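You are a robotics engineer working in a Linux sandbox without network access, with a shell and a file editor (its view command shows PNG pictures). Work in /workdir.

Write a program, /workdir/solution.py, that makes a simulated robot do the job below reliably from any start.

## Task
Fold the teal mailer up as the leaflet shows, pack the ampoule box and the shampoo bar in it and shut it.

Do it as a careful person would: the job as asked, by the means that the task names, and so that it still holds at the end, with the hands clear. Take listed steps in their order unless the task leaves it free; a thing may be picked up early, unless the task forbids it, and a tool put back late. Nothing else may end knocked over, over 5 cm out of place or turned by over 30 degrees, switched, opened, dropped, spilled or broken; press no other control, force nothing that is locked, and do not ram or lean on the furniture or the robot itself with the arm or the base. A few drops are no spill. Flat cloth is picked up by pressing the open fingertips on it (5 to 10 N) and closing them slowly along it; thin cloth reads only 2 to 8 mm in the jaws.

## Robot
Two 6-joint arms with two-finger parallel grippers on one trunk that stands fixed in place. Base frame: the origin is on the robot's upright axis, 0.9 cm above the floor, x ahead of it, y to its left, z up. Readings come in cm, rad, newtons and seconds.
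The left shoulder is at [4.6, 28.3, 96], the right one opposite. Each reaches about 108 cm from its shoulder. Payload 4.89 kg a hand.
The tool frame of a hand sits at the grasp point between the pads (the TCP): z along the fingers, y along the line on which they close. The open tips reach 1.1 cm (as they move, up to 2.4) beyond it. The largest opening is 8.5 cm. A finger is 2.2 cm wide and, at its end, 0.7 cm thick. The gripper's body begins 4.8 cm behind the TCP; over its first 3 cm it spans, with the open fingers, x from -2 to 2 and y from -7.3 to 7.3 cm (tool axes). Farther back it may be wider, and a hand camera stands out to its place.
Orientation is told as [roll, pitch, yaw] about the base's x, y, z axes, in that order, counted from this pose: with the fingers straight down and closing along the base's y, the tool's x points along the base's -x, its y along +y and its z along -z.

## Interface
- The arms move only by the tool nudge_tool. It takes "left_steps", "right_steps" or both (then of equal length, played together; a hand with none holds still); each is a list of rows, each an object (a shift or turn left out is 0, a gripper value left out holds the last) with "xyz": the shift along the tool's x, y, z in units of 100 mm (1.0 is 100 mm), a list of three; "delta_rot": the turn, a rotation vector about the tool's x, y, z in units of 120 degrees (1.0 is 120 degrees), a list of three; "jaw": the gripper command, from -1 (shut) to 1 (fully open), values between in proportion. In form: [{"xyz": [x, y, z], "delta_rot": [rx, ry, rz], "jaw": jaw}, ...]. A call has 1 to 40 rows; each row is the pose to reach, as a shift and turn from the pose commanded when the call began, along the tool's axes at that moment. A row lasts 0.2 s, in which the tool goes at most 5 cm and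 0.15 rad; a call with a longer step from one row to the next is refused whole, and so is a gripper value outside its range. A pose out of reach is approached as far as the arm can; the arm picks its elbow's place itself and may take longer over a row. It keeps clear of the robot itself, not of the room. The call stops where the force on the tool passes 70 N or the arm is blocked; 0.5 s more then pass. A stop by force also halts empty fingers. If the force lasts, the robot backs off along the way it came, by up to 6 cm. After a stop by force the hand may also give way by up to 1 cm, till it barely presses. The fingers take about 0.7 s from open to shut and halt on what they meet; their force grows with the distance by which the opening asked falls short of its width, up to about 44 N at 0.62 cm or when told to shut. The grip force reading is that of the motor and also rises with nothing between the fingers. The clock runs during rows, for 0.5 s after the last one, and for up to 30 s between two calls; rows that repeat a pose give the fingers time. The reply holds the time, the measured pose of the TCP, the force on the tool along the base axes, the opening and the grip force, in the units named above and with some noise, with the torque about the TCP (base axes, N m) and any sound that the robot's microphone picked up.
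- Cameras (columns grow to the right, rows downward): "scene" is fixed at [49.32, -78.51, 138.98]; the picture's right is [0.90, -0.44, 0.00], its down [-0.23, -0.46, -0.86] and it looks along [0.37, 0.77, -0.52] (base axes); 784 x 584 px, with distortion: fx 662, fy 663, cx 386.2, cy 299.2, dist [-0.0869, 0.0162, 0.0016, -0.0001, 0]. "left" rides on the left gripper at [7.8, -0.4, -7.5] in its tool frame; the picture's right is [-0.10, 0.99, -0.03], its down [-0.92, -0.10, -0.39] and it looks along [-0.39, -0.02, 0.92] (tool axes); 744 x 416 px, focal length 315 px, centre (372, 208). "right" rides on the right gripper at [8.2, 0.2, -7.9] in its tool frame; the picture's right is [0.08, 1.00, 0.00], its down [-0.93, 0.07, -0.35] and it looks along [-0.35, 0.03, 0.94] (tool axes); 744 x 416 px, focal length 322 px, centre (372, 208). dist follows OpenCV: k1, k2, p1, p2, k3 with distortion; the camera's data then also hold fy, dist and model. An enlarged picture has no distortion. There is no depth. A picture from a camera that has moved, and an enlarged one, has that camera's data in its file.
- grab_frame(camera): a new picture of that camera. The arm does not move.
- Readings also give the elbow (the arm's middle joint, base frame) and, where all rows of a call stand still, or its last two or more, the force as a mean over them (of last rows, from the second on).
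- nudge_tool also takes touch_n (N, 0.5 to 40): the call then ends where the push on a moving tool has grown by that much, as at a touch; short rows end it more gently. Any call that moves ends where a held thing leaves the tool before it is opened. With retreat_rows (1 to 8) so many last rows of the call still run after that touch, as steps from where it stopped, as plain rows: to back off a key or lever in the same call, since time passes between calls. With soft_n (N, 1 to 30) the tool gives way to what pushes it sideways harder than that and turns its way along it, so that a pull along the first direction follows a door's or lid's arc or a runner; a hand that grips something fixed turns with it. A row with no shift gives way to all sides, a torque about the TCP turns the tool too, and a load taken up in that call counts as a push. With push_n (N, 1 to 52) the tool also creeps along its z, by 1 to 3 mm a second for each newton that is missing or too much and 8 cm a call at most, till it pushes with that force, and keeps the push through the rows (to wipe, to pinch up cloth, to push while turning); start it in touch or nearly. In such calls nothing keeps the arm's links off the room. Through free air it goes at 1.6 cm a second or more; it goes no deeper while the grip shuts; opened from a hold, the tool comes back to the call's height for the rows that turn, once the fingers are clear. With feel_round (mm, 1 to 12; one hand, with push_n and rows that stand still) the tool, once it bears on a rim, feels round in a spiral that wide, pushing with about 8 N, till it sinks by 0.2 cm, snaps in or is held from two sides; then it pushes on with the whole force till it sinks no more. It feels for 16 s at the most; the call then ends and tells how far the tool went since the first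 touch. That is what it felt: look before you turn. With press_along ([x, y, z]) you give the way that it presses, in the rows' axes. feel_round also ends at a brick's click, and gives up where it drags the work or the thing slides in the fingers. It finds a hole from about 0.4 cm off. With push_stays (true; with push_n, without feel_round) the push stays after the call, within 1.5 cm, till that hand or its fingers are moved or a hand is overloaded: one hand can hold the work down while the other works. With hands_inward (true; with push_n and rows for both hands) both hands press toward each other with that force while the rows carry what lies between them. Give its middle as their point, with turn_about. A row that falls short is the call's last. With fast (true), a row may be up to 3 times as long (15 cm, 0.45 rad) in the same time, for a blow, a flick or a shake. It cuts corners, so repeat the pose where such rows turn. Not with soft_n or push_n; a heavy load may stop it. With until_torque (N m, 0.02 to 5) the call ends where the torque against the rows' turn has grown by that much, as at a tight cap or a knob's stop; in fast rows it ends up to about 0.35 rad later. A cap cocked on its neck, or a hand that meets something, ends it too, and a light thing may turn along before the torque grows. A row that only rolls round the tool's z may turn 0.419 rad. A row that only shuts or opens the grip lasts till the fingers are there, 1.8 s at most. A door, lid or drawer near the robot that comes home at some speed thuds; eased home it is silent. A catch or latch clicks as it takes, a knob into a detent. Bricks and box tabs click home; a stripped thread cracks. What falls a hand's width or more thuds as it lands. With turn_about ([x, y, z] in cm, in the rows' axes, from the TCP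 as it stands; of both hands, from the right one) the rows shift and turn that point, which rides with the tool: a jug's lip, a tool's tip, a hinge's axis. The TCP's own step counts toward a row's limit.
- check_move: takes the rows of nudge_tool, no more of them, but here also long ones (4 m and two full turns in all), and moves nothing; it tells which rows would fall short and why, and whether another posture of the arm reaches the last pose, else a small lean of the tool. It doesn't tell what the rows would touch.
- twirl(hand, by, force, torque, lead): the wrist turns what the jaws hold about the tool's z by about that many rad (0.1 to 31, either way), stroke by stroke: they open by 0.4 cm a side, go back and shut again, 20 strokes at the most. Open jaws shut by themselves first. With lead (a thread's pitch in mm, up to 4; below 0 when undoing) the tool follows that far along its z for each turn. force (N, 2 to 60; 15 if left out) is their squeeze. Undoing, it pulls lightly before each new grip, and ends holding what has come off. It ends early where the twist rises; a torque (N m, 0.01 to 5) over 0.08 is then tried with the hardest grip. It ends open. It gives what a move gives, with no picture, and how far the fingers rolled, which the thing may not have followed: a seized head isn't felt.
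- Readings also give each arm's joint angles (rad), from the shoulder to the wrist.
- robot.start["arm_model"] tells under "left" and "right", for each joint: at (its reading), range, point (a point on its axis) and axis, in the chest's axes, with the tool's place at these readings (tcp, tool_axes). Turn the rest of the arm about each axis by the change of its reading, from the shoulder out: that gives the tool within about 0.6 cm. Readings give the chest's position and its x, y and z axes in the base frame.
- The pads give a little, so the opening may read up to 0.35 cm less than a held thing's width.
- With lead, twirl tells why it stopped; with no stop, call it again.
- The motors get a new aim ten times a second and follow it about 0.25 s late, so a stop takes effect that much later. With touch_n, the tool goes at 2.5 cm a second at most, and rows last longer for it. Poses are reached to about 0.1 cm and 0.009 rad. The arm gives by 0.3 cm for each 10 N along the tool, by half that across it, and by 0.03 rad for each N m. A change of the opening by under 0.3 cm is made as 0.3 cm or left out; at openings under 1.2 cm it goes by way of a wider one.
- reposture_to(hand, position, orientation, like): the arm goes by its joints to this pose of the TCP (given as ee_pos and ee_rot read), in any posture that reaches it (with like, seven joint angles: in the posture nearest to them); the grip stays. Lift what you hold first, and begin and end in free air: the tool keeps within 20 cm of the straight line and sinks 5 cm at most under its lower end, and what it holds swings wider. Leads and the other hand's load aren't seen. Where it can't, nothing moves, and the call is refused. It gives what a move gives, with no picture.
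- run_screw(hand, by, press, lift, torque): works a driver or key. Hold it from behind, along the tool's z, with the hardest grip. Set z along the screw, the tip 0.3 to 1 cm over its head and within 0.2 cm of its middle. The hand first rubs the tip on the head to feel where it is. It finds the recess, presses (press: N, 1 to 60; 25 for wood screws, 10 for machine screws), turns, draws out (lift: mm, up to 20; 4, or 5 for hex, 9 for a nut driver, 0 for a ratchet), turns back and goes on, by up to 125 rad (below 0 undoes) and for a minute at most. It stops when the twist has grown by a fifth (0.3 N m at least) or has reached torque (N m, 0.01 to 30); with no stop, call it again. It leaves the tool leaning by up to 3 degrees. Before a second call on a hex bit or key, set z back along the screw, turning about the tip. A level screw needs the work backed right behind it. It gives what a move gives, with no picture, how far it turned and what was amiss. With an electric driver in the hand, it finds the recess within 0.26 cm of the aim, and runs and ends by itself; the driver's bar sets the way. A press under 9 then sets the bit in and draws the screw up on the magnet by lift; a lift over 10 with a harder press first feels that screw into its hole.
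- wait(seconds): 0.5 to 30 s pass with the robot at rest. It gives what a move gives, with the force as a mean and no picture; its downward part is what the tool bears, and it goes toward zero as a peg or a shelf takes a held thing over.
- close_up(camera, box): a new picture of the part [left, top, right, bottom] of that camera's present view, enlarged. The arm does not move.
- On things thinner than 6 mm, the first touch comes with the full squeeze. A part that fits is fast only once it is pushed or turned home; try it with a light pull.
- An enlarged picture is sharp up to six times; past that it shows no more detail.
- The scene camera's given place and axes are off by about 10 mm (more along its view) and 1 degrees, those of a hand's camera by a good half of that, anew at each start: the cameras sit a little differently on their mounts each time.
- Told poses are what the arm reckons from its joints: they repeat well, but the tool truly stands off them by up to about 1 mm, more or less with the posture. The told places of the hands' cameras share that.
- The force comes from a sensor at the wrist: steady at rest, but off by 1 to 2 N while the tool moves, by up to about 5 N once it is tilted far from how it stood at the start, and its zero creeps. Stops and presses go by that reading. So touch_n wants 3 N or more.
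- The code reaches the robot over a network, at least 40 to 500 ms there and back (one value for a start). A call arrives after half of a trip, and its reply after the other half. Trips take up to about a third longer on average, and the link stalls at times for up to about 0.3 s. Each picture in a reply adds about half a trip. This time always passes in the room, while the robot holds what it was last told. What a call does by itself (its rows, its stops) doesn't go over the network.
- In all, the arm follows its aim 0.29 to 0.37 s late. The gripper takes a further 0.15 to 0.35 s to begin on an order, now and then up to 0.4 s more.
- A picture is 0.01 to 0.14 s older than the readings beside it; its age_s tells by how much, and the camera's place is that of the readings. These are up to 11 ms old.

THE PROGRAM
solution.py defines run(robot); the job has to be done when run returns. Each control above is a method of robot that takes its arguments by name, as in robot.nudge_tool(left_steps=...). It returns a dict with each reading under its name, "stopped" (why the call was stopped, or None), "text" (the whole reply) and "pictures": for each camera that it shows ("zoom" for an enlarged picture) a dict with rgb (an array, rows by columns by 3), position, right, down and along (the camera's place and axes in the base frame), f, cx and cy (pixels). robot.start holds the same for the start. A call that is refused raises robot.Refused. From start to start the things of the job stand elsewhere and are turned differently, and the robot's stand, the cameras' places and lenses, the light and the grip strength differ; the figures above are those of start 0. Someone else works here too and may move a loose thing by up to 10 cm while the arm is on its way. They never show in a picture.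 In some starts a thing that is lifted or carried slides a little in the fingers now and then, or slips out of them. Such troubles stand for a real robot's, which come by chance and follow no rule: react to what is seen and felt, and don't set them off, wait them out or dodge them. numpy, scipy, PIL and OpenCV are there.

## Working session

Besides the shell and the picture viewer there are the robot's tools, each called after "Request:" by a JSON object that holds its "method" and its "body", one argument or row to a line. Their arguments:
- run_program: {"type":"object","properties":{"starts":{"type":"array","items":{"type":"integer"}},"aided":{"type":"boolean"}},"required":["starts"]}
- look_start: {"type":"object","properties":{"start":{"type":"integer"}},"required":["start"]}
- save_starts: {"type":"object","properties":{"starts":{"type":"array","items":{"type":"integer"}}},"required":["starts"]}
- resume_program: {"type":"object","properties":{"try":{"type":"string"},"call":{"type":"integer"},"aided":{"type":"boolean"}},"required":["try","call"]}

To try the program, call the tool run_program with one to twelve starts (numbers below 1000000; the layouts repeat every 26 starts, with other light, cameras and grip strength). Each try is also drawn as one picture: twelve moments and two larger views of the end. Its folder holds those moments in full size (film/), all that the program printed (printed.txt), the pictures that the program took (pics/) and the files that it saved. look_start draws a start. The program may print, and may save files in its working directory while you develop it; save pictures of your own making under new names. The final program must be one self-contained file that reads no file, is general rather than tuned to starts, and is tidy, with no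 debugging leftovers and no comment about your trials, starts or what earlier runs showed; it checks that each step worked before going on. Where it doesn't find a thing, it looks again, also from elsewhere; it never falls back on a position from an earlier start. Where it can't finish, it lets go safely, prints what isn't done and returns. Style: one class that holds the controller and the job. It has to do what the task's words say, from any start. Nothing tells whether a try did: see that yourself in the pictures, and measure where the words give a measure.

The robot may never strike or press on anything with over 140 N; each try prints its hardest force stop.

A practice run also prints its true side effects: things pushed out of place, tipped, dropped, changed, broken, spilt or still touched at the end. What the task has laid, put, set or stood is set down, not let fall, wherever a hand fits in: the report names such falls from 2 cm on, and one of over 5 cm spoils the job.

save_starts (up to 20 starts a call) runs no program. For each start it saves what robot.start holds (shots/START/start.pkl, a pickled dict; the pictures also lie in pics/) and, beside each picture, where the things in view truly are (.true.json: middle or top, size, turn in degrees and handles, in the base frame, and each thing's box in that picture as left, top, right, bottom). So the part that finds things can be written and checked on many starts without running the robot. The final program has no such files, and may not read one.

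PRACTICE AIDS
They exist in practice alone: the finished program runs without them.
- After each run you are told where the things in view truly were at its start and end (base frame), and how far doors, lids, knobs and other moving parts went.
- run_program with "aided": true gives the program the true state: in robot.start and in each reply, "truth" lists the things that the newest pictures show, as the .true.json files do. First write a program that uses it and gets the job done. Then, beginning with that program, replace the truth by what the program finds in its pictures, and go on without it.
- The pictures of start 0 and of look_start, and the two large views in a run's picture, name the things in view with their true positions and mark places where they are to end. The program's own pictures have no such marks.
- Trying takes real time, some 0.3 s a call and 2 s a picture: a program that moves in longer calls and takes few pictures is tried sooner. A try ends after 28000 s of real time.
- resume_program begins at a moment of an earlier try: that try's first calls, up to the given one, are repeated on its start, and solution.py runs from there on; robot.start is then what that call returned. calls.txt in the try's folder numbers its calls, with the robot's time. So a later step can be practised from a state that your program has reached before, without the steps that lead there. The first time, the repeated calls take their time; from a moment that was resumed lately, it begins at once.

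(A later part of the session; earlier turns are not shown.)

```bash
cd /workdir && cat src/dev.py build.py offl.py tools.py lg zm hm; cat x1.py
```

```text
# ======================= development harness
import pickle, time, base64, copy, traceback
_log=open('log.txt','w'); _looks=open('looks.pkl','wb')
def log(*a): print(*a,file=_log,flush=True)
NAMES={'front wall':'front','back wall':'back','lid':'lid','tuck flap':'flap'}
for _s,_n in HAND.items():
    for _a,_b in (('front ear','front ear'),('back ear','back ear'),('outer wall','outer'),('wall top','top'),('inner wall','inner'),('lid wing','wing')):
        NAMES[f'{_n} {_a}']=(_b,_s)
def short(k): return k if isinstance(k,str) else ('L' if k[1]>0 else 'R')+''.join(w[0] for w in k[0].split())
class Spy:
    def __init__(s,r):
        s.r=r; s.Refused=r.Refused; s.start=dict(r.start); s.T={}; s.fresh=[]; s.up(r.start)
    def up(s,r):
        if 'truth' in r:
            s.fresh=[t['name'].replace('teal mailer ','') for t in r['truth']]
            for n,t in zip(s.fresh,r['truth']): s.T[n]=t
    def __getattr__(s,name):
        def f(**kw):
            r=getattr(s.r,name)(**kw); s.up(r)
            if name=='grab_frame':
                c=kw['camera']; j=s.job
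                pickle.dump(dict(camera=c,picture={k:v for k,v in r['pictures'][c].items() if k!='rgb'},reading={k:v for k,v in j.reading.items() if k not in('pictures','text','truth','arm_model')},
                                 T={n:s.T[n] for n in s.fresh},state=j.state()),_looks); _looks.flush(); j.npic+=1
            if name in('nudge_tool','reposture_to','wait'):
                extra=[l[:150] for l in r['text'].split('\n') if not l.startswith(('time','left_','right_','chest','left joints','right joints')) and 'changed by as much' not in l and ('left the tool' not in l or s.job.loaded)]
                if extra: log('  NOTE',r['time'],extra)
            return r
        return f
class Dev(MailerJob):
    def __init__(s,robot,state=None):
        spy=Spy(robot); spy.job=s
        st=pickle.loads(base64.b64decode(state)) if state else {}
        if st:
            spy.T={**st.pop('_T'),**spy.T}; s.robot=spy; s.reading=spy.start; s.__dict__.update(st); s.panels=blank_panels(*s.size)
        else: super().__init__(spy); s.scam={k:v for k,v in robot.start['pictures']['scene'].items() if k!='rgb'}
        s.npic=0; s.shown={}
    def state(s): return {k:v for k,v in s.__dict__.items() if k not in('robot','reading','panels','matches','views')}
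    def mark(s,name):
        s.reading=s.robot.wait(seconds=.5)
        pickle.dump({**s.state(),'_T':s.robot.T},open(f'mark_{name}.pkl','wb')); log('MARK',name,s.reading['time'])
    def shot(s,size=42,at=None):
        cam=s.scam; P=s.base[:3,3]+[0,0,6] if at is None else at
        d=P-cam['position']; z=d@cam['along']; u=cam['cx']+cam['f']*(d@cam['right'])/z; v=cam['cy']+cam['f']*(d@cam['down'])/z; k=cam['f']*size/z/2
        u=np.clip(u,k,784-k); v=np.clip(v,.75*k,584-.75*k)
        s.robot.close_up(camera='scene',box=[int(max(0,u-k)),int(max(0,v-.75*k)),int(min(784,u+k)),int(min(584,v+.75*k))])
    def note(s,tag,pic=0):
        if pic: s.shot()
        T=s.robot.T; r=s.reading; txt=f"{r['time']:.0f} #{s.npic} {tag} "+' '.join(f"{h[0].upper()}{np.round(r[h+'_force']).astype(int).tolist()}o{r[h+'_opening']:.1f}".replace(' ','') for h in('left','right') if np.linalg.norm(r[h+'_force'])>3.5)
        if 'teal mailer' in T:
            m=T['teal mailer']; e=-apply(np.linalg.inv(s.base),m['centre']); h=(np.degrees(np.arctan2(s.base[1,0],s.base[0,0]))-m['yaw']-90+180)%360-180
            txt+=f" |{'' if 'teal mailer' in s.robot.fresh else '~'} e({e[0]:.2f},{e[1]:.2f},{e[2]:.2f},{h:.1f})"+(f" tilt{m['tilt']}" if m['tilt'] else '')
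            for n,k in NAMES.items():
                if n in s.robot.fresh:
                    v=(T[n]['now'],s.folds.get(k,0)); o=s.shown.get(n,(0,0))
                    if max(abs(v[0]-o[0]),abs(v[1]-o[1]))>1.4: txt+=f" {short(k)}={v[0]:.0f}"+(f"({v[1]:.0f})" if abs(v[1]-o[1])>.01 else ''); s.shown[n]=v
        log(txt)
import sys,glob,base64,re,os
parts=sorted(glob.glob('src/?_*.py'))
src=''.join(open(p).read() for p in parts)
a=sys.argv[1:]
if a and a[0]=='final':
    src=re.sub(r'\n *self\.(note|mark|shot)\(.*','',src)
else:
    state=None
    if len(a)>1:
        d=glob.glob(f'runs/{int(a[1]):03d}_*')[0] if a[1].isdigit() else 'runs/'+a[1]
        state=base64.b64encode(open(f'{d}/mark_{a[2]}.pkl','rb').read()).decode()
        t=[l.split()[2] for l in open(d+'/log.txt') if l.startswith('MARK '+a[2]+' ')][-1]
        print(d,[l.strip() for l in open(d+'/calls.txt') if l.split()[1]==t and 'wait' in l])
    src+=open('src/dev.py').read()+f'\nSTATE={state!r}\n'+open(a[0]).read()
compile(src,'s','exec'); open('solution.py','w').write(src)
import numpy as np, pickle, glob
src=''.join(open(p).read() for p in sorted(glob.glob('src/?_*.py')))
src=src.replace("    return joints if inside.all() else None","    global LASTQ; LASTQ=joints\n    return joints if inside.all() else None")
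exec(src)
import tools
class FR:
    def __init__(s,n): s.start=tools.start(n)
def job(n):
    j=MailerJob(FR(n)); T=tools.truth(n); m=T['teal mailer']
    j.size=np.array([m['size'][0],m['size'][1],m['size'][1]*.62]); j.panels=blank_panels(*j.size)
    j.base=pose(m['centre'],turn(Z,m['yaw']+90)); return j
def marked(run,name,n=4):
    j=job(n); st=pickle.load(open(glob.glob(f'runs/{run:03d}_*')[0]+f'/mark_{name}.pkl','rb')); st.pop('chain',None)
    j.__dict__.update(st); j.panels=blank_panels(*j.size); return j
def gaps(j,t,opening=0,folds=None,lim=1.0):
    po=panel_poses(j.panels,j.base,{**j.folds,**(folds or {})}); o={}
    for n,p in j.panels.items():
        g=hand_gap(t,opening,apply(po[n],panel_points(p[3],.3))).min()-CARD/2
        if g<lim: o[n]=round(g,1)
    g=np.mgrid[-25:25:.7,-25:25:.7].reshape(2,-1).T+t[:2,3]; g=np.c_[g,np.full(len(g),j.base[2,3]-CARD/2)]
    g=hand_gap(t,opening,g).min()
    if g<lim: o['table']=round(g,1)
    return {k:float(v) for k,v in o.items()}

def draw(j,views,path='view/m.png',cols=3,w=620):
    ims=[]
    for v in views:
        im=(255*(v.rgb/255)**.7).astype(np.uint8); im[v.hidden>0,0]=110; im=im[...,::-1].copy()
        po=panel_poses(j.panels,j.base,j.folds)
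        for n,p in j.panels.items():
            q=ahead_of(v,apply(po[n],p[3]))
            if len(q): cv2.polylines(im,[np.int32(project(v,q)*16)],True,(0,255,255),1,cv2.LINE_AA,4)
        for m in getattr(j,'matches',[]):
            if m.view is v:
                for p in m.pixels: cv2.circle(im,tuple(np.int32(p*16)),20,(0,0,255),-1,cv2.LINE_AA,4)
        ims.append(cv2.resize(im,(w,int(w*im.shape[0]/im.shape[1])),interpolation=cv2.INTER_AREA))
    rows=[]
    for i in range(0,len(ims),cols):
        h=max(m.shape[0] for m in ims[i:i+cols]); r=np.hstack([np.pad(m,((0,h-m.shape[0]),(0,0),(0,0))) for m in ims[i:i+cols]]); rows.append(np.pad(r,((0,0),(0,w*cols-r.shape[1]),(0,0))))
    cv2.imwrite(path,np.vstack(rows))
def heading(B): return np.degrees(np.arctan2(B[1,0],B[0,0]))
import numpy as np, cv2, json, pickle, glob
from PIL import Image
def loadpic(path):
    c=json.load(open(path.replace('.png','.json'))); c['rgb']=np.array(Image.open(path).convert('RGB')); return c
def project(c,P):
    d=np.asarray(P,float)-np.array(c['position']); z=d@np.array(c['along'])
    x=d@np.array(c['right'])/z; y=d@np.array(c['down'])/z
    if c.get('dist') is not None:
        k1,k2,p1,p2,k3=c['dist']; r2=x*x+y*y; g=1+k1*r2+k2*r2**2+k3*r2**3
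        x,y=x*g+2*p1*x*y+p2*(r2+2*x*x), y*g+p1*(r2+2*y*y)+2*p2*x*y
    return np.stack([c['cx']+c['f']*x,c['cy']+c.get('fy',c['f'])*y],-1)
def rectify(c,o,th,xr=(-20,35),yr=(-30,30),s=20):
    X=np.array([np.cos(th),np.sin(th),0]);Y=np.array([-np.sin(th),np.cos(th),0])
    xs=np.arange(xr[1],xr[0],-1/s); ys=np.arange(yr[1],yr[0],-1/s)
    P=np.array(o)+xs[:,None,None]*X+ys[None,:,None]*Y
    uv=(project(c,P)-.5).astype(np.float32)
    return cv2.remap(c['rgb'],uv[...,0],uv[...,1],cv2.INTER_LINEAR)
def truth(s):
    d={}
    for c in ['scene','left','right']:
        for t in json.load(open(f'shots/{s}/pics/000_{c}.true.json'))['things']: d[t['name'].replace('teal mailer ','')]=t
    return d
def start(s): return pickle.load(open(f'shots/{s}/start.pkl','rb'))
def lastrun(): return sorted(glob.glob('runs/*'))[-1]
#!/bin/bash
cd /workdir; d=$(ls -d runs/* | tail -1); [ -n "$2" ] && d=$(ls -d runs/$2*); echo $d; cut -c1-260 $d/log.txt | tail -${1:-60}
#!/bin/bash
cd /workdir; d=$(ls -d runs/* | tail -1); python3 mont.py ${1:-3} ${2:-520} $(ls $d/pics/*zoom.png | tail -${3:-12}) 2>/dev/null
#!/bin/bash
# montage of last n pictures (any camera) of the last run
cd /workdir; d=$(ls -d runs/* | tail -1); python3 mont.py ${1:-3} ${2:-520} $(ls $d/pics/*.png | tail -${3:-12}) 2>/dev/null
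def run(robot):
    j=Dev(robot,STATE); j.survey(); log(j.size,j.robot.T['teal mailer']['size'],{c:np.r_[m[:3,3],np.degrees(rotvec(m[:3,:3]))].round(1) for c,m in j.mount.items()}); j.mark('survey')
```

```bash
cd /workdir && for f in x2 x3 x4 x5 x6 x7 x8; do echo "#### $f"; cat $f.py; done; ls old; tail -60 runs/028_start4/solution.py
```

```text
#### x2
def run(robot):
    j=Dev(robot,STATE); Dev.locate=Dev.cheat; j.cheat(); log(j.size); L,W,H=j.size
    j.bench=pose((62.46,11.67,j.base[2,3]-CARD/2),turn(Z,9.6))
    B=j.base; Rb=B[:3,:3]
    j.travel(LEFT,pose((55,30,105),FINGERS_DOWN))
    j.hold_down(RIGHT,(W/2-1.5,1.5),0,40); j.note('held')
    e=np.array([-W/2-H,2.3,0])
    j.meet_edge(LEFT,apply(B,e),-Rb[:,0]); start=j.aim[LEFT].copy()
    j.move(LEFT,j.shifted(LEFT,Rb[:,0]*.5),step=.3)
    j.follow(LEFT,[],rest=6,push_n=20,press_along=[-1,0,0]); j.note('pre %s'%np.round((j.aim[LEFT]-start)[:3,3],2))
    start=j.aim[LEFT].copy()
    at=lambda a:pose(Rb@np.array([H-H*cosd(a),0,H*sind(a)]))@start
    a0=0
    for a in (25,55):
        d=j.aim[LEFT]-at(a0); d[:3,:3]=0
        j.follow(LEFT,[at(x)+d for x in sweep(a0,a,4)],step=1,push_n=20,press_along=[-1,0,0]); a0=a; j.note('lift %d %s %s'%(a,j.read(LEFT,'force'),np.round((j.aim[LEFT]-at(a))[:3,3],2)))
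    j.move(LEFT,j.shifted(LEFT,Rb@(-3,0,1.5))); j.note('let'); j.cheat(); B=j.base; Rb=B[:3,:3]
    def at(a,gap=0):
        lean=np.interp(a,(30,130),(45,10))
        axes=turn(Y,-lean)@tool_axes(-Z,X)
        u=np.array([-cosd(a),0,sind(a)]); n=np.array([sind(a),0,cosd(a)])
        edge=np.array([-W/2,2.3,0])+u*H-n*(CARD/2+gap)
        corner=edge+1.2*(axes[:,2] if axes[:,2]@n<0 else -u)
        return B@tip_pose(corner-axes[:,0]*PAD_HALF_WIDTH,axes)
    a0=j.folds['front']
    j.travel(LEFT,pose(Rb@(-3,0,3))@at(a0)); j.move(LEFT,pose(Rb@(-1,0,0))@at(a0),rest=3); j.note('ready %s'%j.read(LEFT,'force'),1)
    for a in (55,75,90,110,130,140,148):
        j.move(LEFT,*[at(x) for x in sweep(a0,a,3)[1:]],step=1,rest=3); a0=a; j.note('lift %d %s'%(a,j.read(LEFT,'force')),a in(55,148))
    for t in (2,2,4,8):
        j.reading=j.robot.wait(seconds=t); j.note('wait %s'%j.read(LEFT,'force'))
    for a in (130,110,90,70):
        j.move(LEFT,*[at(x) for x in sweep(a0,a,3)[1:]],step=1,rest=3); a0=a; j.note('back %d %s'%(a,j.read(LEFT,'force')))
    j.move(LEFT,j.shifted(LEFT,12*Z)); j.move(RIGHT,j.shifted(RIGHT,8*Z)); j.cheat()
    j.mark('front')
#### x3
def run(robot):
    j=Dev(robot,STATE); Dev.locate=Dev.cheat; j.loaded=None; j.cheat(); L,W,H=j.size
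    for s in (LEFT,RIGHT):
        j.hold_down(-s,(0,-s*(L/2+H-1.2)),6.5,35); j.note('pinned'); j.cheat()
        j.fold_ear('back',s); j.cheat(); j.fold_ear('front',s); j.cheat()
        j.move(-s,j.shifted(-s,12*Z))
    j.mark('ears')
#### x4
def run(robot):
    j=Dev(robot,STATE); Dev.locate=Dev.cheat; j.tsize[2]=6.7; j.cheat(); L,W,H=j.size; log(j.size)
    s=LEFT
    inner,outer,top=('inner',s),('outer',s),('top',s)
    e=np.array([-.4,s*(L/2+2*H+.38),0]); out=s*j.base[:3,1]
    P=dict(push_n=12,press_along=[-1,0,0])
    j.move(s,j.shifted(s,-out*.3),step=.3); j.follow(s,[],rest=4,**P); R=H
    j.follow(s,[j.shifted(s,R*(sind(x)*Z+(cosd(x)-1)*out)) for x in sweep(0,58,3)],**P); j.note('lifted')
    key=np.array([(2,60,.4,10),(12,58,1.4,25),(35,52,2,25),(60,48,2.4,22),(92,45,2.6,15)])
    at=lambda k:j.flank_pose(inner,e,{outer:k[0],top:k[1]/2,inner:k[1]/2},k[2],k[3])
    path=[at(a+(b-a)*u) for a,b in zip(key,key[1:]) for u in np.linspace(0,1,4)]
    j.move(s,*path,step=1.5,rest=8); j.note('raised')
    j.move(s,*path[:7:-1],pose(3*out+Z)@path[7]); j.note('let')
    def at(k):
        f={outer:k[0],top:k[1],inner:k[2]}
        pi=apply(j.panel(inner,f,np.eye(4)),(-.5,s*(L/2+H+.68+k[3]),-CARD/2))
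        po=apply(j.panel(outer,f,np.eye(4)),(-.5,s*(L/2+H-k[4]),-CARD/2))
        o=np.linalg.norm(pi-po); lean=min(50,np.degrees(np.arctan2((pi-po)[2],s*(po-pi)[1])))
        axes=turn(X,-s*lean)@tool_axes(-Z+.1*X,-X)
        return j.base@tip_pose(pi+s*axes[:,1]*o/2,axes,o),o
    key=np.array([(25,15,10,4,2),(50,30,20,3.8,2),(75,50,25,3.6,2),(91,62,28,3.2,2.2),(91,80,40,3,2.8),(90,85,65,4.6,4.4),(90,85,72,H-1.1,H-1.3)])
    t,o=at(key[0]); j.travel(s,t,opening=o); j.note('ready'); j.mark('ready')
    for a,b in zip(key,key[1:]):
        for u in (.5,1):
            t,o=at(a+(b-a)*u); j.move(s,t,opening=o,step=.8,rest=1)
        j.note('at %s %.1f'%(b,o))
    j.robot.grab_frame(camera='left'); j.mark('near')
    t,o=at((90,90,90,H-.9,H-.9))
    j.move(s,t,opening=0,step=.3,rest=5); j.note('pinch %s'%j.read(s,'grasp_force')); j.robot.grab_frame(camera='left')
    j.reading=j.robot.wait(seconds=3); j.note('wait')
    j.mark('pinched')
#### x5
def run(robot):
    j=Dev(robot,STATE); Dev.locate=Dev.cheat; j.tsize[2]=6.7; j.cheat(); L,W,H=j.size; log(j.size)
    j.hold_down(RIGHT,(-.4,-(L/2-3.6)),0,8); j.cheat()
    j.raise_side(LEFT); j.roll_side(LEFT); j.mark('lroll'); j.cheat(); j.seat_side(LEFT); j.cheat(); j.note('left')
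    j.step_back(RIGHT); j.steady(LEFT); j.note('steady'); j.cheat()
    j.raise_side(RIGHT); j.roll_side(RIGHT); j.mark('rroll'); j.cheat(); j.seat_side(RIGHT); j.cheat(); j.note('done')
    j.step_back(LEFT); j.step_back(RIGHT)
    j.carry(LEFT,j.on_bench(8,3,0)); j.cheat(); j.note('carried',1); j.step_back(LEFT)
    j.mark('sides')
#### x6
def run(robot):
    j=Dev(robot,STATE); Dev.locate=Dev.cheat; j.cheat(); L,W,H=j.size; log(j.size); j.folds.setdefault('lid',0); j.folds.setdefault('flap',0)
    j.steady(LEFT); j.fold_wing(RIGHT); j.cheat(); j.note('rwing'); j.step_back(LEFT)
    j.steady(RIGHT); j.fold_wing(LEFT); j.cheat(); j.note('lwing'); j.mark('wings'); j.folds.setdefault('lid',0); j.folds.setdefault('flap',0)
    j.crease_flap(LEFT); j.cheat(); j.note('flap',1); j.mark('flap')
    j.tuck_flap(LEFT); j.cheat(); j.note('tucked'); j.mark('tucked')
#### x7
def run(robot):
    j=Dev(robot,STATE); Dev.locate=Dev.cheat; j.cheat()
    j.press_lid(LEFT); j.cheat(); j.note('up'); j.step_back(RIGHT); j.step_back(LEFT)
    j.reading=j.robot.wait(seconds=10); j.cheat(); j.note('end',1)
#### x8
def run(robot):
    j=Dev(robot,STATE); Dev.locate=Dev.cheat; j.cheat(); L,W,H=j.size
    j.step_back(LEFT); j.step_back(RIGHT); s=RIGHT
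    for name,tilt in (('ampoule box',-10),('shampoo bar',0)):
        t=j.robot.T[name]; l,w,h=t['size']; R=turn(Z,t['yaw']); c=np.array(t['centre'])
        hold=tip_pose((h/2-1.15)*Z,turn(Y,tilt)@tool_axes(-Z,-X),w); g=pose(c,R)@hold
        def nt(x):
            t=j.robot.T[name]; log(x,j.reading['time'],j.read(s,'force'),j.read(s,'opening'),j.read(s,'grasp_force'),apply(np.linalg.inv(j.base),t['centre']).round(2),t['yaw'],t['tilt'],j.robot.T['teal mailer']['centre'],j.robot.T['teal mailer']['tilt'])
        j.travel(s,pose(4*Z)@g,opening=w+2); j.move(s,g,step=1); nt('at')
        for o in np.arange(w+.3,w-1,-.32):
            j.grip(s,o); nt('grip %.2f'%o)
            if j.read(s,'grasp_force')>10: break
        j.loaded=s; j.move(s,pose(6*Z)@g); j.reading=j.robot.wait(seconds=1); nt('lifted')
        p=j.base@pose((0,0,h/2+CARD/2),turn(Z,90))@hold
        j.travel(s,pose(9*Z)@p); nt('above'); j.robot.grab_frame(camera='right'); j.move(s,pose(3*Z)@p); nt('in')
        log(j.touch(s,-Z,3.2,3)); nt('touch'); j.robot.grab_frame(camera='left'); j.robot.grab_frame(camera='right'); j.mark(name[0]+'down')
        j.loaded=None; j.grip(s,w+.4); nt('open'); j.move(s,j.shifted(s,9*Z),step=1); nt('out')
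    j.step_back(RIGHT); j.cheat(); j.mark('packed')
e_walls_overhang.py
x4_fingerpush.py
            for n in s.robot.fresh:
                if n in NAMES and not isinstance(NAMES[n],str) and NAMES[n][0] in('outer','top','inner'):
                    r+=list((apply(po[NAMES[n]],P[NAMES[n]][1])-T[n]['pivot'])[:2])
            return r
        v=least_squares(res,np.r_[m['centre'],m['yaw']+90]).x
        return pose(v[:3],turn(Z,v[3])),folds
    def cheat(s):
        s.base,s.folds=s.true_state(); s.size=s.tsize; s.panels=blank_panels(*s.size)
    def shot(s,size=42,at=None):
        cam=s.scam; P=(np.array(s.robot.T['teal mailer']['centre']) if s.robot.T else s.base[:3,3])+[0,0,6] if at is None else at
        d=P-cam['position']; z=d@cam['along']; u=cam['cx']+cam['f']*(d@cam['right'])/z; v=cam['cy']+cam['f']*(d@cam['down'])/z; k=cam['f']*size/z/2
        u=np.clip(u,k,784-k); v=np.clip(v,.75*k,584-.75*k)
        s.robot.close_up(camera='scene',box=[int(max(0,u-k)),int(max(0,v-.75*k)),int(min(784,u+k)),int(min(584,v+.75*k))])
    def note(s,tag,pic=0):
        if pic: s.shot()
        T=s.robot.T; r=s.reading; txt=f"{tag} t{r['time']} "+' '.join(f"{h[0].upper()}{np.round(r[h+'_force']).astype(int).tolist()}o{r[h+'_opening']:.1f}".replace(' ','') for h in('left','right'))
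        if T:
            m=T['teal mailer']
            txt+=f" | {m['centre']} {m['yaw']+90:.0f}/{m['tilt']} "+' '.join(f"{short(NAMES[n])}{'=' if n in s.robot.fresh else '~'}{T[n]['now']:.0f}" for n in NAMES if n in T and abs(T[n]['now'])>1.5)
        log(txt)

STATE='gASVnSQAAAAAAAB9lCiMBWNoYWlulH2UKEsBfZQojAJhdJSMFm51bXB5Ll9jb3JlLm11bHRpYXJyYXmUjAxfcmVjb25zdHJ1Y3SUk5SMBW51bXB5lIwHbmRhcnJheZSTlEsAhZRDAWKUh5RSlChLAUsGhZRoCIwFZHR5cGWUk5SMAmY4lImIh5RSlChLA4wBPJROTk5K/////0r/////SwB0lGKJQzDDKt7IPPKnv5ZDi2zn+9E/Jqq3BrZK+T9nuAGfH8b9P6gY529CIfk/wyreyDzyp7+UdJRijAVyYW5nZZRoB2gKSwCFlGgMh5RSlChLAUsGSwKGlGgUiUNgeCgK9Im8B8B4KAr0ibwHQGXkLOxph/q/EDtT6LxG/z8AUps4ud+hP9lCkIMS5gZArrt5qkNu8r/Jdr6fGg8TQHgoCvSJvAfAeCgK9Im8B0CQiCmRRG8IwJCIKZFEbwhAlHSUYowFcG9pbnSUaAdoCksAhZRoDIeUUpQoSwFLBksDhpRoFIlDkAAAAAAAABhAAAAAAAAARUDhehSuRwFYQI/C9ShcjxpA9ihcj8I1PEDhehSuRwFYQI/C9ShczzFAzczMzMzsREAzMzMzMxthQClcj8L1qEtAzczMzMzMRUDXo3A9CmdfQBSuR+F69EtA7FG4HoXrPkDXo3A9CmdfQClcj8L1eFBA4XoUrkdhP0BmZmZmZuZcQJR0lGKMBGF4aXOUaAdoCksAhZRoDIeUUpQoSwFLBksDhpRoFIlDkAAAAAAAAAAAAAAAAAAAAAAAAAAAAADwv2pfyf8d6ae/STnF4Q/37z8AAAAAAAAAAGpfyf8d6ae/STnF4Q/37z8AAAAAAAAAAGpfyf8d6ac/STnF4Q/3778AAAAAAAAAAK83kggP9+8/DA5RXR3ppz+QUnPMz31Nv3+9N3a+fU0//4sxMOI2Kj9le9Qb///vP5R0lGKMBHRvb2yUaAdoCksAhZRoDIeUUpQoSwFLBEsEhpRoFIlDgAAAAAAAAPC/AAAAAAAAAACSy39Iv31Nv7gehetReFBAAAAAAAAAAAAAAAAAAADwPy1DHOviNiq/4XoUrkdhP0CSy39Iv31NPy1DHOviNiq/AAAAAAAA8L+ZmZmZmVlZQAAAAAAAAAAAAAAAAAAAAAAAAAAAAAAAAAAAAAAAAPA/lHSUYnVK/////32UKGgEaAdoCksAhZRoDIeUUpQoSwFLBoWUaBSJQzCSkbOwpx2+PyRFZFjFG6m/XwfOGVFa+z8fLjnulI76P9eGinH+Jvk/p5GWytsRvj+UdJRiaBloB2gKSwCFlGgMh5RSlChLAUsGSwKGlGgUiUNgeCgK9Im8B8B4KAr0ibwHQGXkLOxph/q/EDtT6LxG/z8AUps4ud+hP9lCkIMS5gZArrt5qkNu8r/Jdr6fGg8TQHgoCvSJvAfAeCgK9Im8B0CQiCmRRG8IwJCIKZFEbwhAlHSUYmggaAdoCksAhZRoDIeUUpQoSwFLBksDhpRoFIlDkAAAAAAAABhAAAAAAAAARcDhehSuRwFYQIXrUbgehRFAzczMzMxMPMDhehSuRwFYQM3MzMzMzA5AZmZmZmbGRMDXo3A9Ck9hQI/C9ShcT0VAXI/C9Sh8QsAehetRuN5gQHE9CtejkERAmpmZmZlZOMAehetRuN5gQGZmZmZmhklAcT0K16MwN8DMzMzMzDxfQJR0lGJoJ2gHaApLAIWUaAyHlFKUKEsBSwZLA4aUaBSJQ5AAAAAAAAAAAAAAAAAAAAAAAAAAAAAA8D9CRwFAzw2+v2sdwgZax+8/AAAAAAAAAABCRwFAzw2+v2sdwgZax+8/AAAAAAAAAABCRwFAzw2+P2sdwgZax++/AAAAAAAAAACNciOEWcfvv0h6ecTODb6/wUzyW+/vRj9KE7SxKKlDv4IWUs8E8Fa/Zhc7kf3/77+UdJRiaC5oB2gKSwCFlGgMh5RSlChLAUsESwSGlGgUiUOAAAAAAAAA8L9hMlUwKqkzv2EyVTAqqUO/hetRuB6FSUBhMlUwKqkzvwAAAAAAAPA/x7q4jQbwVr/2KFyPwjU3wGEyVTAqqUM/x7q4jQbwVr8AAAAAAADwvwAAAAAAsFtAAAAAAAAA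AAAAAAAAAAAAAAAAAAAAAAAAAAAAAAAA8D+UdJRidXWMA2FpbZR9lChLAWgHaApLAIWUaAyHlFKUKEsBSwRLBIaUaBSJQ4CyZ9+VkEuyv8wIoy8p4+8/IahxAelwpj8pXI/C9ShQQGG3rgcV++k/NEbOKoNptT8dHaRgIH3iv1K4HoXrkT5AS3rn9X6K4r9WXoHcXF53v2k1SpSiFOq/j8L1KFz/VkAAAAAAAAAAAAAAAAAAAAAAAAAAAAAAAAAAAAAAAADwP5R0lGJK/////2gHaApLAIWUaAyHlFKUKEsBSwRLBIaUaBSJQ4Cq9XNdAeHvv7wI86ene7K/2xAs5mrEqL9LPCS3/FhQQJVOvmKBP7a/65B4EOt76j/kLbeSi77hP6WBTiK1HRDA8g0KJb7LmbwPWvEdzM/hP0VJvOuqleq/+bqeZ85SVkAAAAAAAAAAAAAAAAAAAAAAAAAAAAAAAAAAAAAAAADwP5R0lGJ1jAViZW5jaJRoB2gKSwCFlGgMh5RSlChLAUsESwSGlGgRjAJmOJSJiIeUUpQoSwNoFU5OTkr/////Sv////9LAHSUYolDgHCCpo9Hje8/Fv6RpK1Yxb8AAAAAAAAAAHsUrkfhOk9AFv6RpK1YxT9wgqaPR43vPwAAAAAAAAAA16NwPQpXJ0AAAAAAAAAAAAAAAAAAAAAAAAAAAAAA8D/Xo3A9CndTQAAAAAAAAAAAAAAAAAAAAAAAAAAAAAAAAAAAAAAAAPA/lHSUYowEc2l6ZZRoB2gKSwCFlGgMh5RSlChLAUsDhZRoaYlDGDMzMzMzMzJAmpmZmZmZJUDcJYZqKnwaQJR0lGKMBGJhc2WUaAdoCksAhZRoDIeUUpQoSwFLBEsEhpRoFIlDgPR+7ggE4O8/XGL5XYmZtr8AAAAAAAAAAD2SUA/qgFBAXGL5XYmZtj/0fu4IBODvPwAAAAAAAAAAE5NE9TIzLkAAAAAAAAAAAAAAAAAAAAAAAAAAAAAA8D8AAAAAAIBTQAAAAAAAAAAAAAAAAAAAAAAAAAAAAAAAAAAAAAAAAPA/lHSUYowFZm9sZHOUfZQojAlmcm9udCBlYXKUSwGGlEdAVyzMzMzMzYwDdG9wlEsBhpRHP+mZmZmZmZqMBWlubmVylEsBhpRHgAAAAAAAAACMBW91dGVylEsBhpRHv7mZmZmZmZqMBWZyb250lEdAU7mZmZmZmowIYmFjayBlYXKUSwGGlEdAVwzMzMzMzYwEYmFja5RHQFLszMzMzM2MBHdpbmeUSwGGlEcAAAAAAAAAAGh9Sv////+GlEdAVuZmZmZmZmiDSv////+GlEeAAAAAAAAAAIwDbGlklEeAAAAAAAAAAGiGSv////+GlEdAVyzMzMzMzWiBSv////+GlEeAAAAAAAAAAGh/Sv////+GlEc/7MzMzMzMzWiJSv////+GlEc/uZmZmZmZmowEZmxhcJRHAAAAAAAAAAB1jAZsb2FkZWSUTowEc2NhbZR9lCiMCHBvc2l0aW9ulGgHaApLAIWUaAyHlFKUKEsBSwOFlGhpiUMYMzMzMzOzT0BxPQrXo8BRwHsUrkfhumNAlHSUYowFcmlnaHSUaAdoCksAhZRoDIeUUpQoSwFLA4WUaGmJQxjMf0i/fR3uP7snDwu1ptW/AAAAAAAAAACUdJRijARkb3dulGgHaApLAIWUaAyHlFKUKEsBSwOFlGhpiUMYPL1SliGOzb/LEMe6uI3kv21Wfa62Yue/lHSUYowFYWxvbmeUaAdoCksAhZRoDIeUUpQoSwFLA4WUaGmJQxgVHcnlP6TPP8SxLm6jAeY/ufyH9NvX5b+UdJRijAFmlEdAhK2ZmZmZmowCY3iUR0B3izMzMzMzjAJjeZRHQHKZmZmZmZqMAmZ5lEdAhK5mZmZmZowEZGlzdJRoB2gKSwCFlGgMh5RSlChLAUsFhZRoaYlDKCV1ApoIG66/GQRWDi2yjT8tQxzr4jYqv8e6uI0G8Ea/AAAAAAAAAACUdJRijAVtb2RlbJSMBnJhZGlhbJSMBWFnZV9zlEc/sm6XjU/fO3WMBXRzaXpllGhwjARfYXJtlH2UKIwEbGVmdJR9lCiMAmF0lF2UKEe/p/I8yN4qw0c/0fvnbItDlkcAAAAAAAAAAEc/+Uq2BreqJkc//cYfnwG4Z0c/+SFCb+cYqEe/p/I8yN4qw2WMBXJhbmdllF2UKF2UKEfAB7yJ9AooeEdAB7yJ9AooeGVdlChHv/qHaews5GVHP/9GvOhTOxBlXZQoRwAAAAAAAAAARwAAAAAAAAAAZV2UKEc/od+5OJtSAEdABuYSg5BC2WVdlChHv/JuQ6p5u65HQBMPGp++dsllXZQoR8AHvIn0Cih4R0AHvIn0Cih4ZV2UKEfA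CG9EkSmIkEdACG9EkSmIkGVljAVwb2ludJRdlChdlChHQBgAAAAAAABHQEUAAAAAAABHAAAAAAAAAABlXZQoR0Aaj1wo9cKPR0A8NcKPXCj2RwAAAAAAAAAAZV2UKEdAGo9cKPXCj0dAPDXCj1wo9kcAAAAAAAAAAGVdlChHQDHPXCj1wo9HQETszMzMzM1HQERqPXCj1wplXZQoR0BLqPXCj1wpR0BFzMzMzMzNR0A9lwo9cKPXZV2UKEdAS/R64UeuFEdAPuuFHrhR7EdAPZcKPXCj12VdlChHQFB49cKPXClHQD9hR64UeuFHQDOUeuFHrhRlZYwEYXhpc5RdlChdlChHAAAAAAAAAABHAAAAAAAAAABHv/AAAAAAAABlXZQoR7+n6Q/5ckdFRz/v9v0h/y5JRwAAAAAAAAAAZV2UKEcAAAAAAAAAAEcAAAAAAAAAAEcAAAAAAAAAAGVdlChHv6fpD/lyR0VHP+/2/SH/LklHAAAAAAAAAABlXZQoRz+n6Q/5ckdFR7/v9v0h/y5JRwAAAAAAAAAAZV2UKEc/7/b9If8uSUc/p+kP+XJHRUe/TX2/SH/LkmVdlChHP019v0h/y5JHPyo24uscQy1HP/AAAAAAAABlZYwGc2xpZGVzlF2UKImJiYmJiYlljAN0Y3CUXZQoR0BQeFHrhR64R0A/YUeuFHrhR0AVhR64UeuFZYwJdG9vbF9heGVzlF2UKF2UKEe/8AAAAAAAAEcAAAAAAAAAAEc/TX2/SH/LkmVdlChHAAAAAAAAAABHP/AAAAAAAABHvyo24uscQy1lXZQoR79Nfb9If8uSR78qNuLrHEMtR7/wAAAAAAAAZWV1jAVyaWdodJR9lChoxV2UKEc/vh2nsLORkke/qRvFWGRFJEcAAAAAAAAAAEc/+1pRGc4HX0c/+o6U7jkuH0c/+Sb+cYqG10c/vhHbypaRp2Vox12UKF2UKEfAB7yJ9AooeEdAB7yJ9AooeGVdlChHv/qHaews5GVHP/9GvOhTOxBlXZQoRwAAAAAAAAAARwAAAAAAAAAAZV2UKEc/od+5OJtSAEdABuYSg5BC2WVdlChHv/JuQ6p5u65HQBMPGp++dsllXZQoR8AHvIn0Cih4R0AHvIn0Cih4ZV2UKEfACG9EkSmIkEdACG9EkSmIkGVlaNBdlChdlChHQBgAAAAAAABHwEUAAAAAAABHAAAAAAAAAABlXZQoR0ARhR64UeuFR8A8TMzMzMzNRwAAAAAAAAAAZV2UKEdAEYUeuFHrhUfAPEzMzMzMzUcAAAAAAAAAAGVdlChHQA7MzMzMzM1HwETGZmZmZmZHQEU5mZmZmZplXZQoR0BFT1wo9cKPR8BCfCj1wo9cR0BDeFHrhR64ZV2UKEdARJCj1wo9cUfAOFmZmZmZmkdAQ3hR64UeuGVdlChHQEmGZmZmZmZHwDcwo9cKPXFHQDzuFHrhR65lZWjZXZQoXZQoRwAAAAAAAAAARwAAAAAAAAAARz/wAAAAAAAAZV2UKEe/vg3tKIznBEc/78d5prULD0cAAAAAAAAAAGVdlChHAAAAAAAAAABHAAAAAAAAAABHAAAAAAAAAABlXZQoR7++De0ojOcERz/vx3mmtQsPRwAAAAAAAAAAZV2UKEc/vg3tKIznBEe/78d5prULD0cAAAAAAAAAAGVdlChHv+/Heaa1Cw9Hv74N7SiM5wRHP0bwBo24usdlXZQoR79DqSowVTJhR79W8AaNuLrHR7/wAAAAAAAAZWVo4l2UKImJiYmJiYllaORdlChHQEmFHrhR64VHwDc1wo9cKPZHQC11wo9cKPZlaOZdlChdlChHv/AAAAAAAABHvzOpKjBVMmFHP0OpKjBVMmFlXZQoR78zqSowVTJhRz/wAAAAAAAAR79W8AaNuLrHZV2UKEe/Q6kqMFUyYUe/VvAGjbi6x0e/8AAAAAAAAGVldXWMAl9UlH2UKIwLdGVhbCBtYWlsZXKUfZQojARuYW1llIwLdGVhbCBtYWlsZXKUjAZjZW50cmWUXZQoR0BQgAAAAAAAR0AuMzMzMzMzR0BTgAAAAAAAZYwEc2l6ZZRdlChHQDIzMzMzMzNHQCWZmZmZmZpHP9MzMzMzMzNljAN5YXeUR8BVQAAAAAAAjAR0aWx0lEsAjApmb290X3RvcF96lF2UKEdAU3MzMzMzM0dAU4ZmZmZmZmV1jAthbXBvdWxlIGJveJR9lChqEAEAAIwLYW1wb3VsZSBib3iUahIBAABdlChHQFdMzMzMzM1HwCgzMzMzMzNHQFPmZmZmZmZlahQBAABdlChHQCaZmZmZmZpHQBEzMzMzMzNHQAAAAAAAAABlahYBAABHwEgAAAAAAABqFwEAAEsAahgBAABdlChHQFOm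ZmZmZmZHQFQmZmZmZmZldYwGaW5zaWRllH2UKGoQAQAAjBJ0ZWFsIG1haWxlciBpbnNpZGWUjAN0b3CUXZQoR0BQmZmZmZmaR0AuMzMzMzMzR0BThmZmZmZmZWoUAQAAXZQoR0ArmZmZmZmaR0AgMzMzMzMzZWoWAQAAR8BVQAAAAAAAdYwLc2hhbXBvbyBiYXKUfZQoahABAACMC3NoYW1wb28gYmFylGoSAQAAXZQoR0BTgAAAAAAAR8AszMzMzMzNR0BT5mZmZmZmZWoUAQAAXZQoR0AhZmZmZmZmR0ASzMzMzMzNR0AAzMzMzMzNZWoWAQAAR8A2AAAAAAAAahcBAABLAGoYAQAAXZQoR0BTpmZmZmZmR0BULMzMzMzNZXWMDmxlZnQgZnJvbnQgZWFylH2UKGoQAQAAjBp0ZWFsIG1haWxlciBsZWZ0IGZyb250IGVhcpRqEgEAAF2UKEdATszMzMzMzUdAN2ZmZmZmZkdAVGZmZmZmZmWMB2hhbmRsZXOUXZRdlChHQE+zMzMzMzNHQDeAAAAAAABHQFRmZmZmZmZlYYwFbW92ZXOUjAV0dXJuc5SMBGF4aXOUXZQoRz/IUeuFHrhSRz+UeuFHrhR7R7/vXCj1wo9cZYwFcGl2b3SUXZQoR0BNmZmZmZmaR0A3TMzMzMzNR0BUUzMzMzMzZYwDbm93lEdAVyzMzMzMzYwJc2h1dF9vcGVulF2UKEdAVoAAAAAAAEcAAAAAAAAAAGV1jA1sZWZ0IHdhbGwgdG9wlH2UKGoQAQAAjBl0ZWFsIG1haWxlciBsZWZ0IHdhbGwgdG9wlGoSAQAAXZQoR0BQJmZmZmZmR0A/MzMzMzMzR0BTgAAAAAAAZWozAQAAjAV0dXJuc5RqNQEAAF2UKEc/8AAAAAAAAEc/two9cKPXCkcAAAAAAAAAAGVqNwEAAF2UKEdAUCZmZmZmZkdAPszMzMzMzUdAU4AAAAAAAGVqOQEAAEc/6ZmZmZmZmmo6AQAAXZQoR0BWgAAAAAAARwAAAAAAAAAAZXWMD2xlZnQgaW5uZXIgd2FsbJR9lChqEAEAAIwbdGVhbCBtYWlsZXIgbGVmdCBpbm5lciB3YWxslGoSAQAAXZQoR0BQEzMzMzMzR0BBZmZmZmZmR0BTgAAAAAAAZWowAQAAXZRdlChHQFAAAAAAAABHQEKmZmZmZmZHQFOGZmZmZmZlYWozAQAAjAV0dXJuc5RqNQEAAF2UKEc/8AAAAAAAAEc/two9cKPXCkcAAAAAAAAAAGVqNwEAAF2UKEdAUCZmZmZmZkdAP4AAAAAAAEdAU4AAAAAAAGVqOQEAAEeAAAAAAAAAAGo6AQAAXZQoR0BWgAAAAAAARwAAAAAAAAAAZXWMD2xlZnQgb3V0ZXIgd2FsbJR9lChqEAEAAIwbdGVhbCBtYWlsZXIgbGVmdCBvdXRlciB3YWxslGoSAQAAXZQoR0BQOZmZmZmaR0A7gAAAAAAAR0BTgAAAAAAAZWozAQAAjAV0dXJuc5RqNQEAAF2UKEc/8AAAAAAAAEc/two9cKPXCkcAAAAAAAAAAGVqNwEAAF2UKEdAUEzMzMzMzUdAODMzMzMzM0dAU4AAAAAAAGVqOQEAAEeAAAAAAAAAAGo6AQAAXZQoR0BWgAAAAAAARwAAAAAAAAAAZXWMCmZyb250IHdhbGyUfZQojARuYW1llIwWdGVhbCBtYWlsZXIgZnJvbnQgd2FsbJSMBmNlbnRyZZRdlChHQE4AAAAAAABHQC0zMzMzMzNHQFRMzMzMzM1ljAVtb3Zlc5SMBXR1cm5zlIwEYXhpc5RdlChHv7cKPXCj1wpHP/AAAAAAAABHAAAAAAAAAABljAVwaXZvdJRdlChHQE5MzMzMzM1HQC0zMzMzMzNHQFOAAAAAAABljANub3eUR0BTuZmZmZmajAlzaHV0X29wZW6UXZQoR0BWgAAAAAAARwAAAAAAAAAAZXWMDWxlZnQgYmFjayBlYXKUfZQoahABAACMGXRlYWwgbWFpbGVyIGxlZnQgYmFjayBlYXKUahIBAABdlChHQFFGZmZmZmZHQDgZmZmZmZpHQFRszMzMzM1lajABAABdlF2UKEdAUNMzMzMzM0dAN+ZmZmZmZkdAVHMzMzMzM2VhajMBAACMBXR1cm5zlGo1AQAAXZQoRz/QAAAAAAAARz+UeuFHrhR7Rz/vCj1wo9cKZWo3AQAAXZQoR0BR4AAAAAAAR0A4ZmZmZmZmR0BUUzMzMzMzZWo5AQAAR0BXDMzMzMzNajoBAABdlChHQFaAAAAAAABHAAAAAAAAAABldYwJYmFjayB3YWxslH2UKIwEbmFtZZSMFXRlYWwgbWFpbGVyIGJhY2sgd2FsbJSMBmNlbnRyZZRd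lChHQFIMzMzMzM1HQC9mZmZmZmZHQFRMzMzMzM1ljAVtb3Zlc5SMBXR1cm5zlIwEYXhpc5RdlChHP7cKPXCj1wpHv/AAAAAAAABHAAAAAAAAAABljAVwaXZvdJRdlChHQFHZmZmZmZpHQC8zMzMzMzNHQFOAAAAAAABljANub3eUR0BS7MzMzMzNjAlzaHV0X29wZW6UXZQoR0BWgAAAAAAARwAAAAAAAAAAZXWMDWxlZnQgbGlkIHdpbmeUfZQoahABAACMGXRlYWwgbWFpbGVyIGxlZnQgbGlkIHdpbmeUahIBAABdlChHQFJZmZmZmZpHQDpMzMzMzM1HQFZgAAAAAABlajABAABdlF2UKEdAUlmZmZmZmkdAPMzMzMzMzUdAVqAAAAAAAGVhajMBAACMBXR1cm5zlGo1AQAAXZQoRz/QAAAAAAAARz+UeuFHrhR7Rz/vCj1wo9cKZWo3AQAAXZQoR0BSZmZmZmZmR0A3zMzMzMzNR0BWWZmZmZmaZWo5AQAARwAAAAAAAAAAajoBAABdlChHQFaAAAAAAABHAAAAAAAAAABldYwPcmlnaHQgZnJvbnQgZWFylH2UKGoQAQAAjBt0ZWFsIG1haWxlciByaWdodCBmcm9udCBlYXKUahIBAABdlChHQE+MzMzMzM1HQBhmZmZmZmZHQFRmZmZmZmZlajABAABdlF2UKEdAUEAAAAAAAEdAGTMzMzMzM0dAVGZmZmZmZmVhajMBAACMBXR1cm5zlGo1AQAAXZQoR7/IUeuFHrhSR7+UeuFHrhR7Rz/vXCj1wo9cZWo3AQAAXZQoR0BOZmZmZmZmR0AXMzMzMzMzR0BUUzMzMzMzZWo5AQAAR0BW5mZmZmZmajoBAABdlChHQFaAAAAAAABHAAAAAAAAAABldYwQcmlnaHQgb3V0ZXIgd2FsbJR9lChqEAEAAIwcdGVhbCBtYWlsZXIgcmlnaHQgb3V0ZXIgd2FsbJRqEgEAAF2UKEdAUMZmZmZmZkdABZmZmZmZmkdAU4AAAAAAAGVqMwEAAIwFdHVybnOUajUBAABdlChHv/AAAAAAAABHv7cKPXCj1wpHAAAAAAAAAABlajcBAABdlChHQFCzMzMzMzNHQBgAAAAAAABHQFOAAAAAAABlajkBAABHgAAAAAAAAABqOgEAAF2UKEdAVoAAAAAAAEcAAAAAAAAAAGV1jANsaWSUfZQojARuYW1llIwPdGVhbCBtYWlsZXIgbGlklIwGY2VudHJllF2UKEdAUiZmZmZmZkdAL2ZmZmZmZkdAVnMzMzMzM2WMBW1vdmVzlIwFdHVybnOUjARheGlzlF2UKEc/uZmZmZmZmke/8AAAAAAAAEcAAAAAAAAAAGWMBXBpdm90lF2UKEdAUgAAAAAAAEdAL2ZmZmZmZkdAVSZmZmZmZmWMA25vd5RHgAAAAAAAAACMCXNodXRfb3BlbpRdlChHQFaAAAAAAABHAAAAAAAAAABldYwOcmlnaHQgYmFjayBlYXKUfZQoahABAACMGnRlYWwgbWFpbGVyIHJpZ2h0IGJhY2sgZWFylGoSAQAAXZQoR0BRpmZmZmZmR0AbMzMzMzMzR0BUbMzMzMzNZWowAQAAXZRdlChHQFEzMzMzMzNHQBrMzMzMzM1HQFRzMzMzMzNlYWozAQAAjAV0dXJuc5RqNQEAAF2UKEe/0AAAAAAAAEe/lHrhR64Ue0e/7wo9cKPXCmVqNwEAAF2UKEdAUkAAAAAAAEdAG5mZmZmZmkdAVFMzMzMzM2VqOQEAAEdAVyzMzMzMzWo6AQAAXZQoR0BWgAAAAAAARwAAAAAAAAAAZXWMEHJpZ2h0IGlubmVyIHdhbGyUfZQoahABAACMHHRlYWwgbWFpbGVyIHJpZ2h0IGlubmVyIHdhbGyUahIBAABdlChHQFDzMzMzMzNHwBJmZmZmZmZHQFOAAAAAAABlajABAABdlF2UKEdAUQAAAAAAAEfAHGZmZmZmZkdAU4ZmZmZmZmVhajMBAACMBXR1cm5zlGo1AQAAXZQoR7/wAAAAAAAAR7+3Cj1wo9cKRwAAAAAAAAAAZWo3AQAAXZQoR0BQ4AAAAAAAR7/0zMzMzMzNR0BTgAAAAAAAZWo5AQAAR4AAAAAAAAAAajoBAABdlChHQFaAAAAAAABHAAAAAAAAAABldYwOcmlnaHQgd2FsbCB0b3CUfZQoahABAACMGnRlYWwgbWFpbGVyIHJpZ2h0IHdhbGwgdG9wlGoSAQAAXZQoR0BQ4AAAAAAAR7/wAAAAAAAAR0BTgAAAAAAAZWozAQAAjAV0dXJuc5RqNQEAAF2UKEe/8AAAAAAAAEe/two9cKPXCkcAAAAAAAAAAGVqNwEAAF2UKEdAUNmZmZmZmke/4zMz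MzMzM0dAU4AAAAAAAGVqOQEAAEc/7MzMzMzMzWo6AQAAXZQoR0BWgAAAAAAARwAAAAAAAAAAZXWMDnJpZ2h0IGxpZCB3aW5nlH2UKGoQAQAAjBp0ZWFsIG1haWxlciByaWdodCBsaWQgd2luZ5RqEgEAAF2UKEdAUszMzMzMzUdAFZmZmZmZmkdAVmAAAAAAAGVqMAEAAF2UXZQoR0BS7MzMzMzNR0AHMzMzMzMzR0BWoAAAAAAAZWFqMwEAAIwFdHVybnOUajUBAABdlChHv9AAAAAAAABHv5R64UeuFHtHv+8KPXCj1wplajcBAABdlChHQFLAAAAAAABHQB+ZmZmZmZpHQFZZmZmZmZplajkBAABHP7mZmZmZmZpqOgEAAF2UKEdAVoAAAAAAAEcAAAAAAAAAAGV1jAl0dWNrIGZsYXCUfZQojARuYW1llIwVdGVhbCBtYWlsZXIgdHVjayBmbGFwlIwGY2VudHJllF2UKEdAVuZmZmZmZkdAMpmZmZmZmkdAU4AAAAAAAGWMB2hhbmRsZXOUXZRdlChHQFdszMzMzM1HQDMAAAAAAABHQFOAAAAAAABlYYwFbW92ZXOUjAV0dXJuc5SMBGF4aXOUXZQoRz/B64UeuFHsR7/vrhR64UeuRwAAAAAAAAAAZYwFcGl2b3SUXZQoR0BWJmZmZmZmR0AyMzMzMzMzR0BTgAAAAAAAZYwDbm93lEcAAAAAAAAAAIwJc2h1dF9vcGVulF2UKEdAVoAAAAAAAEcAAAAAAAAAAGV1dXUu'
def run(robot):
    j=Dev(robot,STATE); Dev.locate=Dev.cheat; j.cheat(); L,W,H=j.size; log(j.size)
    s=RIGHT
    j.hold_down(-s,(0,-s*(L/2+H-1.2)),6.5,35); j.note('pinned'); j.cheat()
    out=s*j.base[:3,1]
    def at(a):
        place=j.panel('front',{'front':a},np.eye(4))
        return j.base@pushing_pose(apply(place,(-(W/2+H-2.2),s*(L/2-1.6),-CARD/2)),-place[:3,2],tool_axes(-Z-.84*s*Y+.45*X,-X))
    j.travel(s,pose(6*out+6*Z)@at(66)); j.move(s,at(66),at(80),at(92),step=1.5,rest=2); j.note('sq')
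    j.reading=j.robot.wait(seconds=2); j.move(s,at(72),pose(10*out+6*Z)@at(72)); j.note('off')
    def at(a,out=0):
        place=j.panel(('wing',s),{'back':a},np.eye(4))
        return j.base@pushing_pose(apply(place,(W/2+H+.6*W,s*(L/2-1.12+H-.95-1.5+out),-CARD/2)),-place[:3,2],tool_axes(-Z-1.4*s*Y,s*Y+2*Z))
    j.travel(s,at(80,6)); j.move(s,at(62,6),at(62),at(76),at(86),at(97),step=2,rest=2); j.note('sq')
    j.reading=j.robot.wait(seconds=3); j.move(s,at(86),at(76),at(76,6)); j.note('off')
    j.move(-s,j.shifted(-s,12*Z)); j.move(s,j.shifted(s,6*Z)); j.cheat(); j.mark('square')
    s=LEFT
    j.hold_down(-s,(-.4,-s*(L/2-3.6)),0,8); j.note('pinned'); j.cheat()
    inner,outer,top=('inner',s),('outer',s),('top',s)
    e=np.array([-.4,s*(L/2+2*H+.38),0]); out=s*j.base[:3,1]
    j.lift_edge(s,inner,e,10,50)
    key=np.array([(0,48,.3,12),(0,50,1.2,30),(30,50,2,30),(60,42,3,28),(88,40,3.1,20)])
    at=lambda k:j.flank_pose(inner,e,{outer:k[0],top:k[1]/2,inner:k[1]/2},k[2],k[3])
    j.move(s,at(key[0]),step=.5); j.note('under')
    for a,b in zip(key,key[1:]):
        j.move(s,*[at(a+(b-a)*u) for u in np.linspace(0,1,6)],step=1.5,rest=1); j.note('at %s'%b)
    j.mark('outer')
    def at(k):
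        place=j.panel(inner,{outer:k[0],top:k[1],inner:k[2]},np.eye(4))
        return j.base@pushing_pose(apply(place,(-.4,s*(L/2+H+.68+k[3]),-CARD/2)),-place[:3,2],tool_axes(-cosd(k[4])*Z-sind(k[4])*s*Y,s*Y))
    key=np.array([(92,30,15,2.7,18),(93,65,25,2.4,5),(92,90,35,2.4,0),(91,90,55,2.8,-3),(90,90,70,3.8,-8),(90,90,80,4.6,-11),(90,90,85,5,-12),(90,90,89,5.3,-12),(90,90,92,5.5,-12),(90,90,95,5.6,-12)])
    for a,b in zip(key,key[1:]):
        j.move(s,*[at(a+(b-a)*u) for u in np.linspace(0,1,6)],step=1.5,rest=2); j.note('at %s'%b)
        if np.linalg.norm(j.read(s,'force'))>45: break
    j.robot.grab_frame(camera='left');j.robot.grab_frame(camera='right')
    j.mark('pushed')
    j.move(s,j.shifted(s,-1.5*out)); j.note('back')
    j.mark('curl')
```

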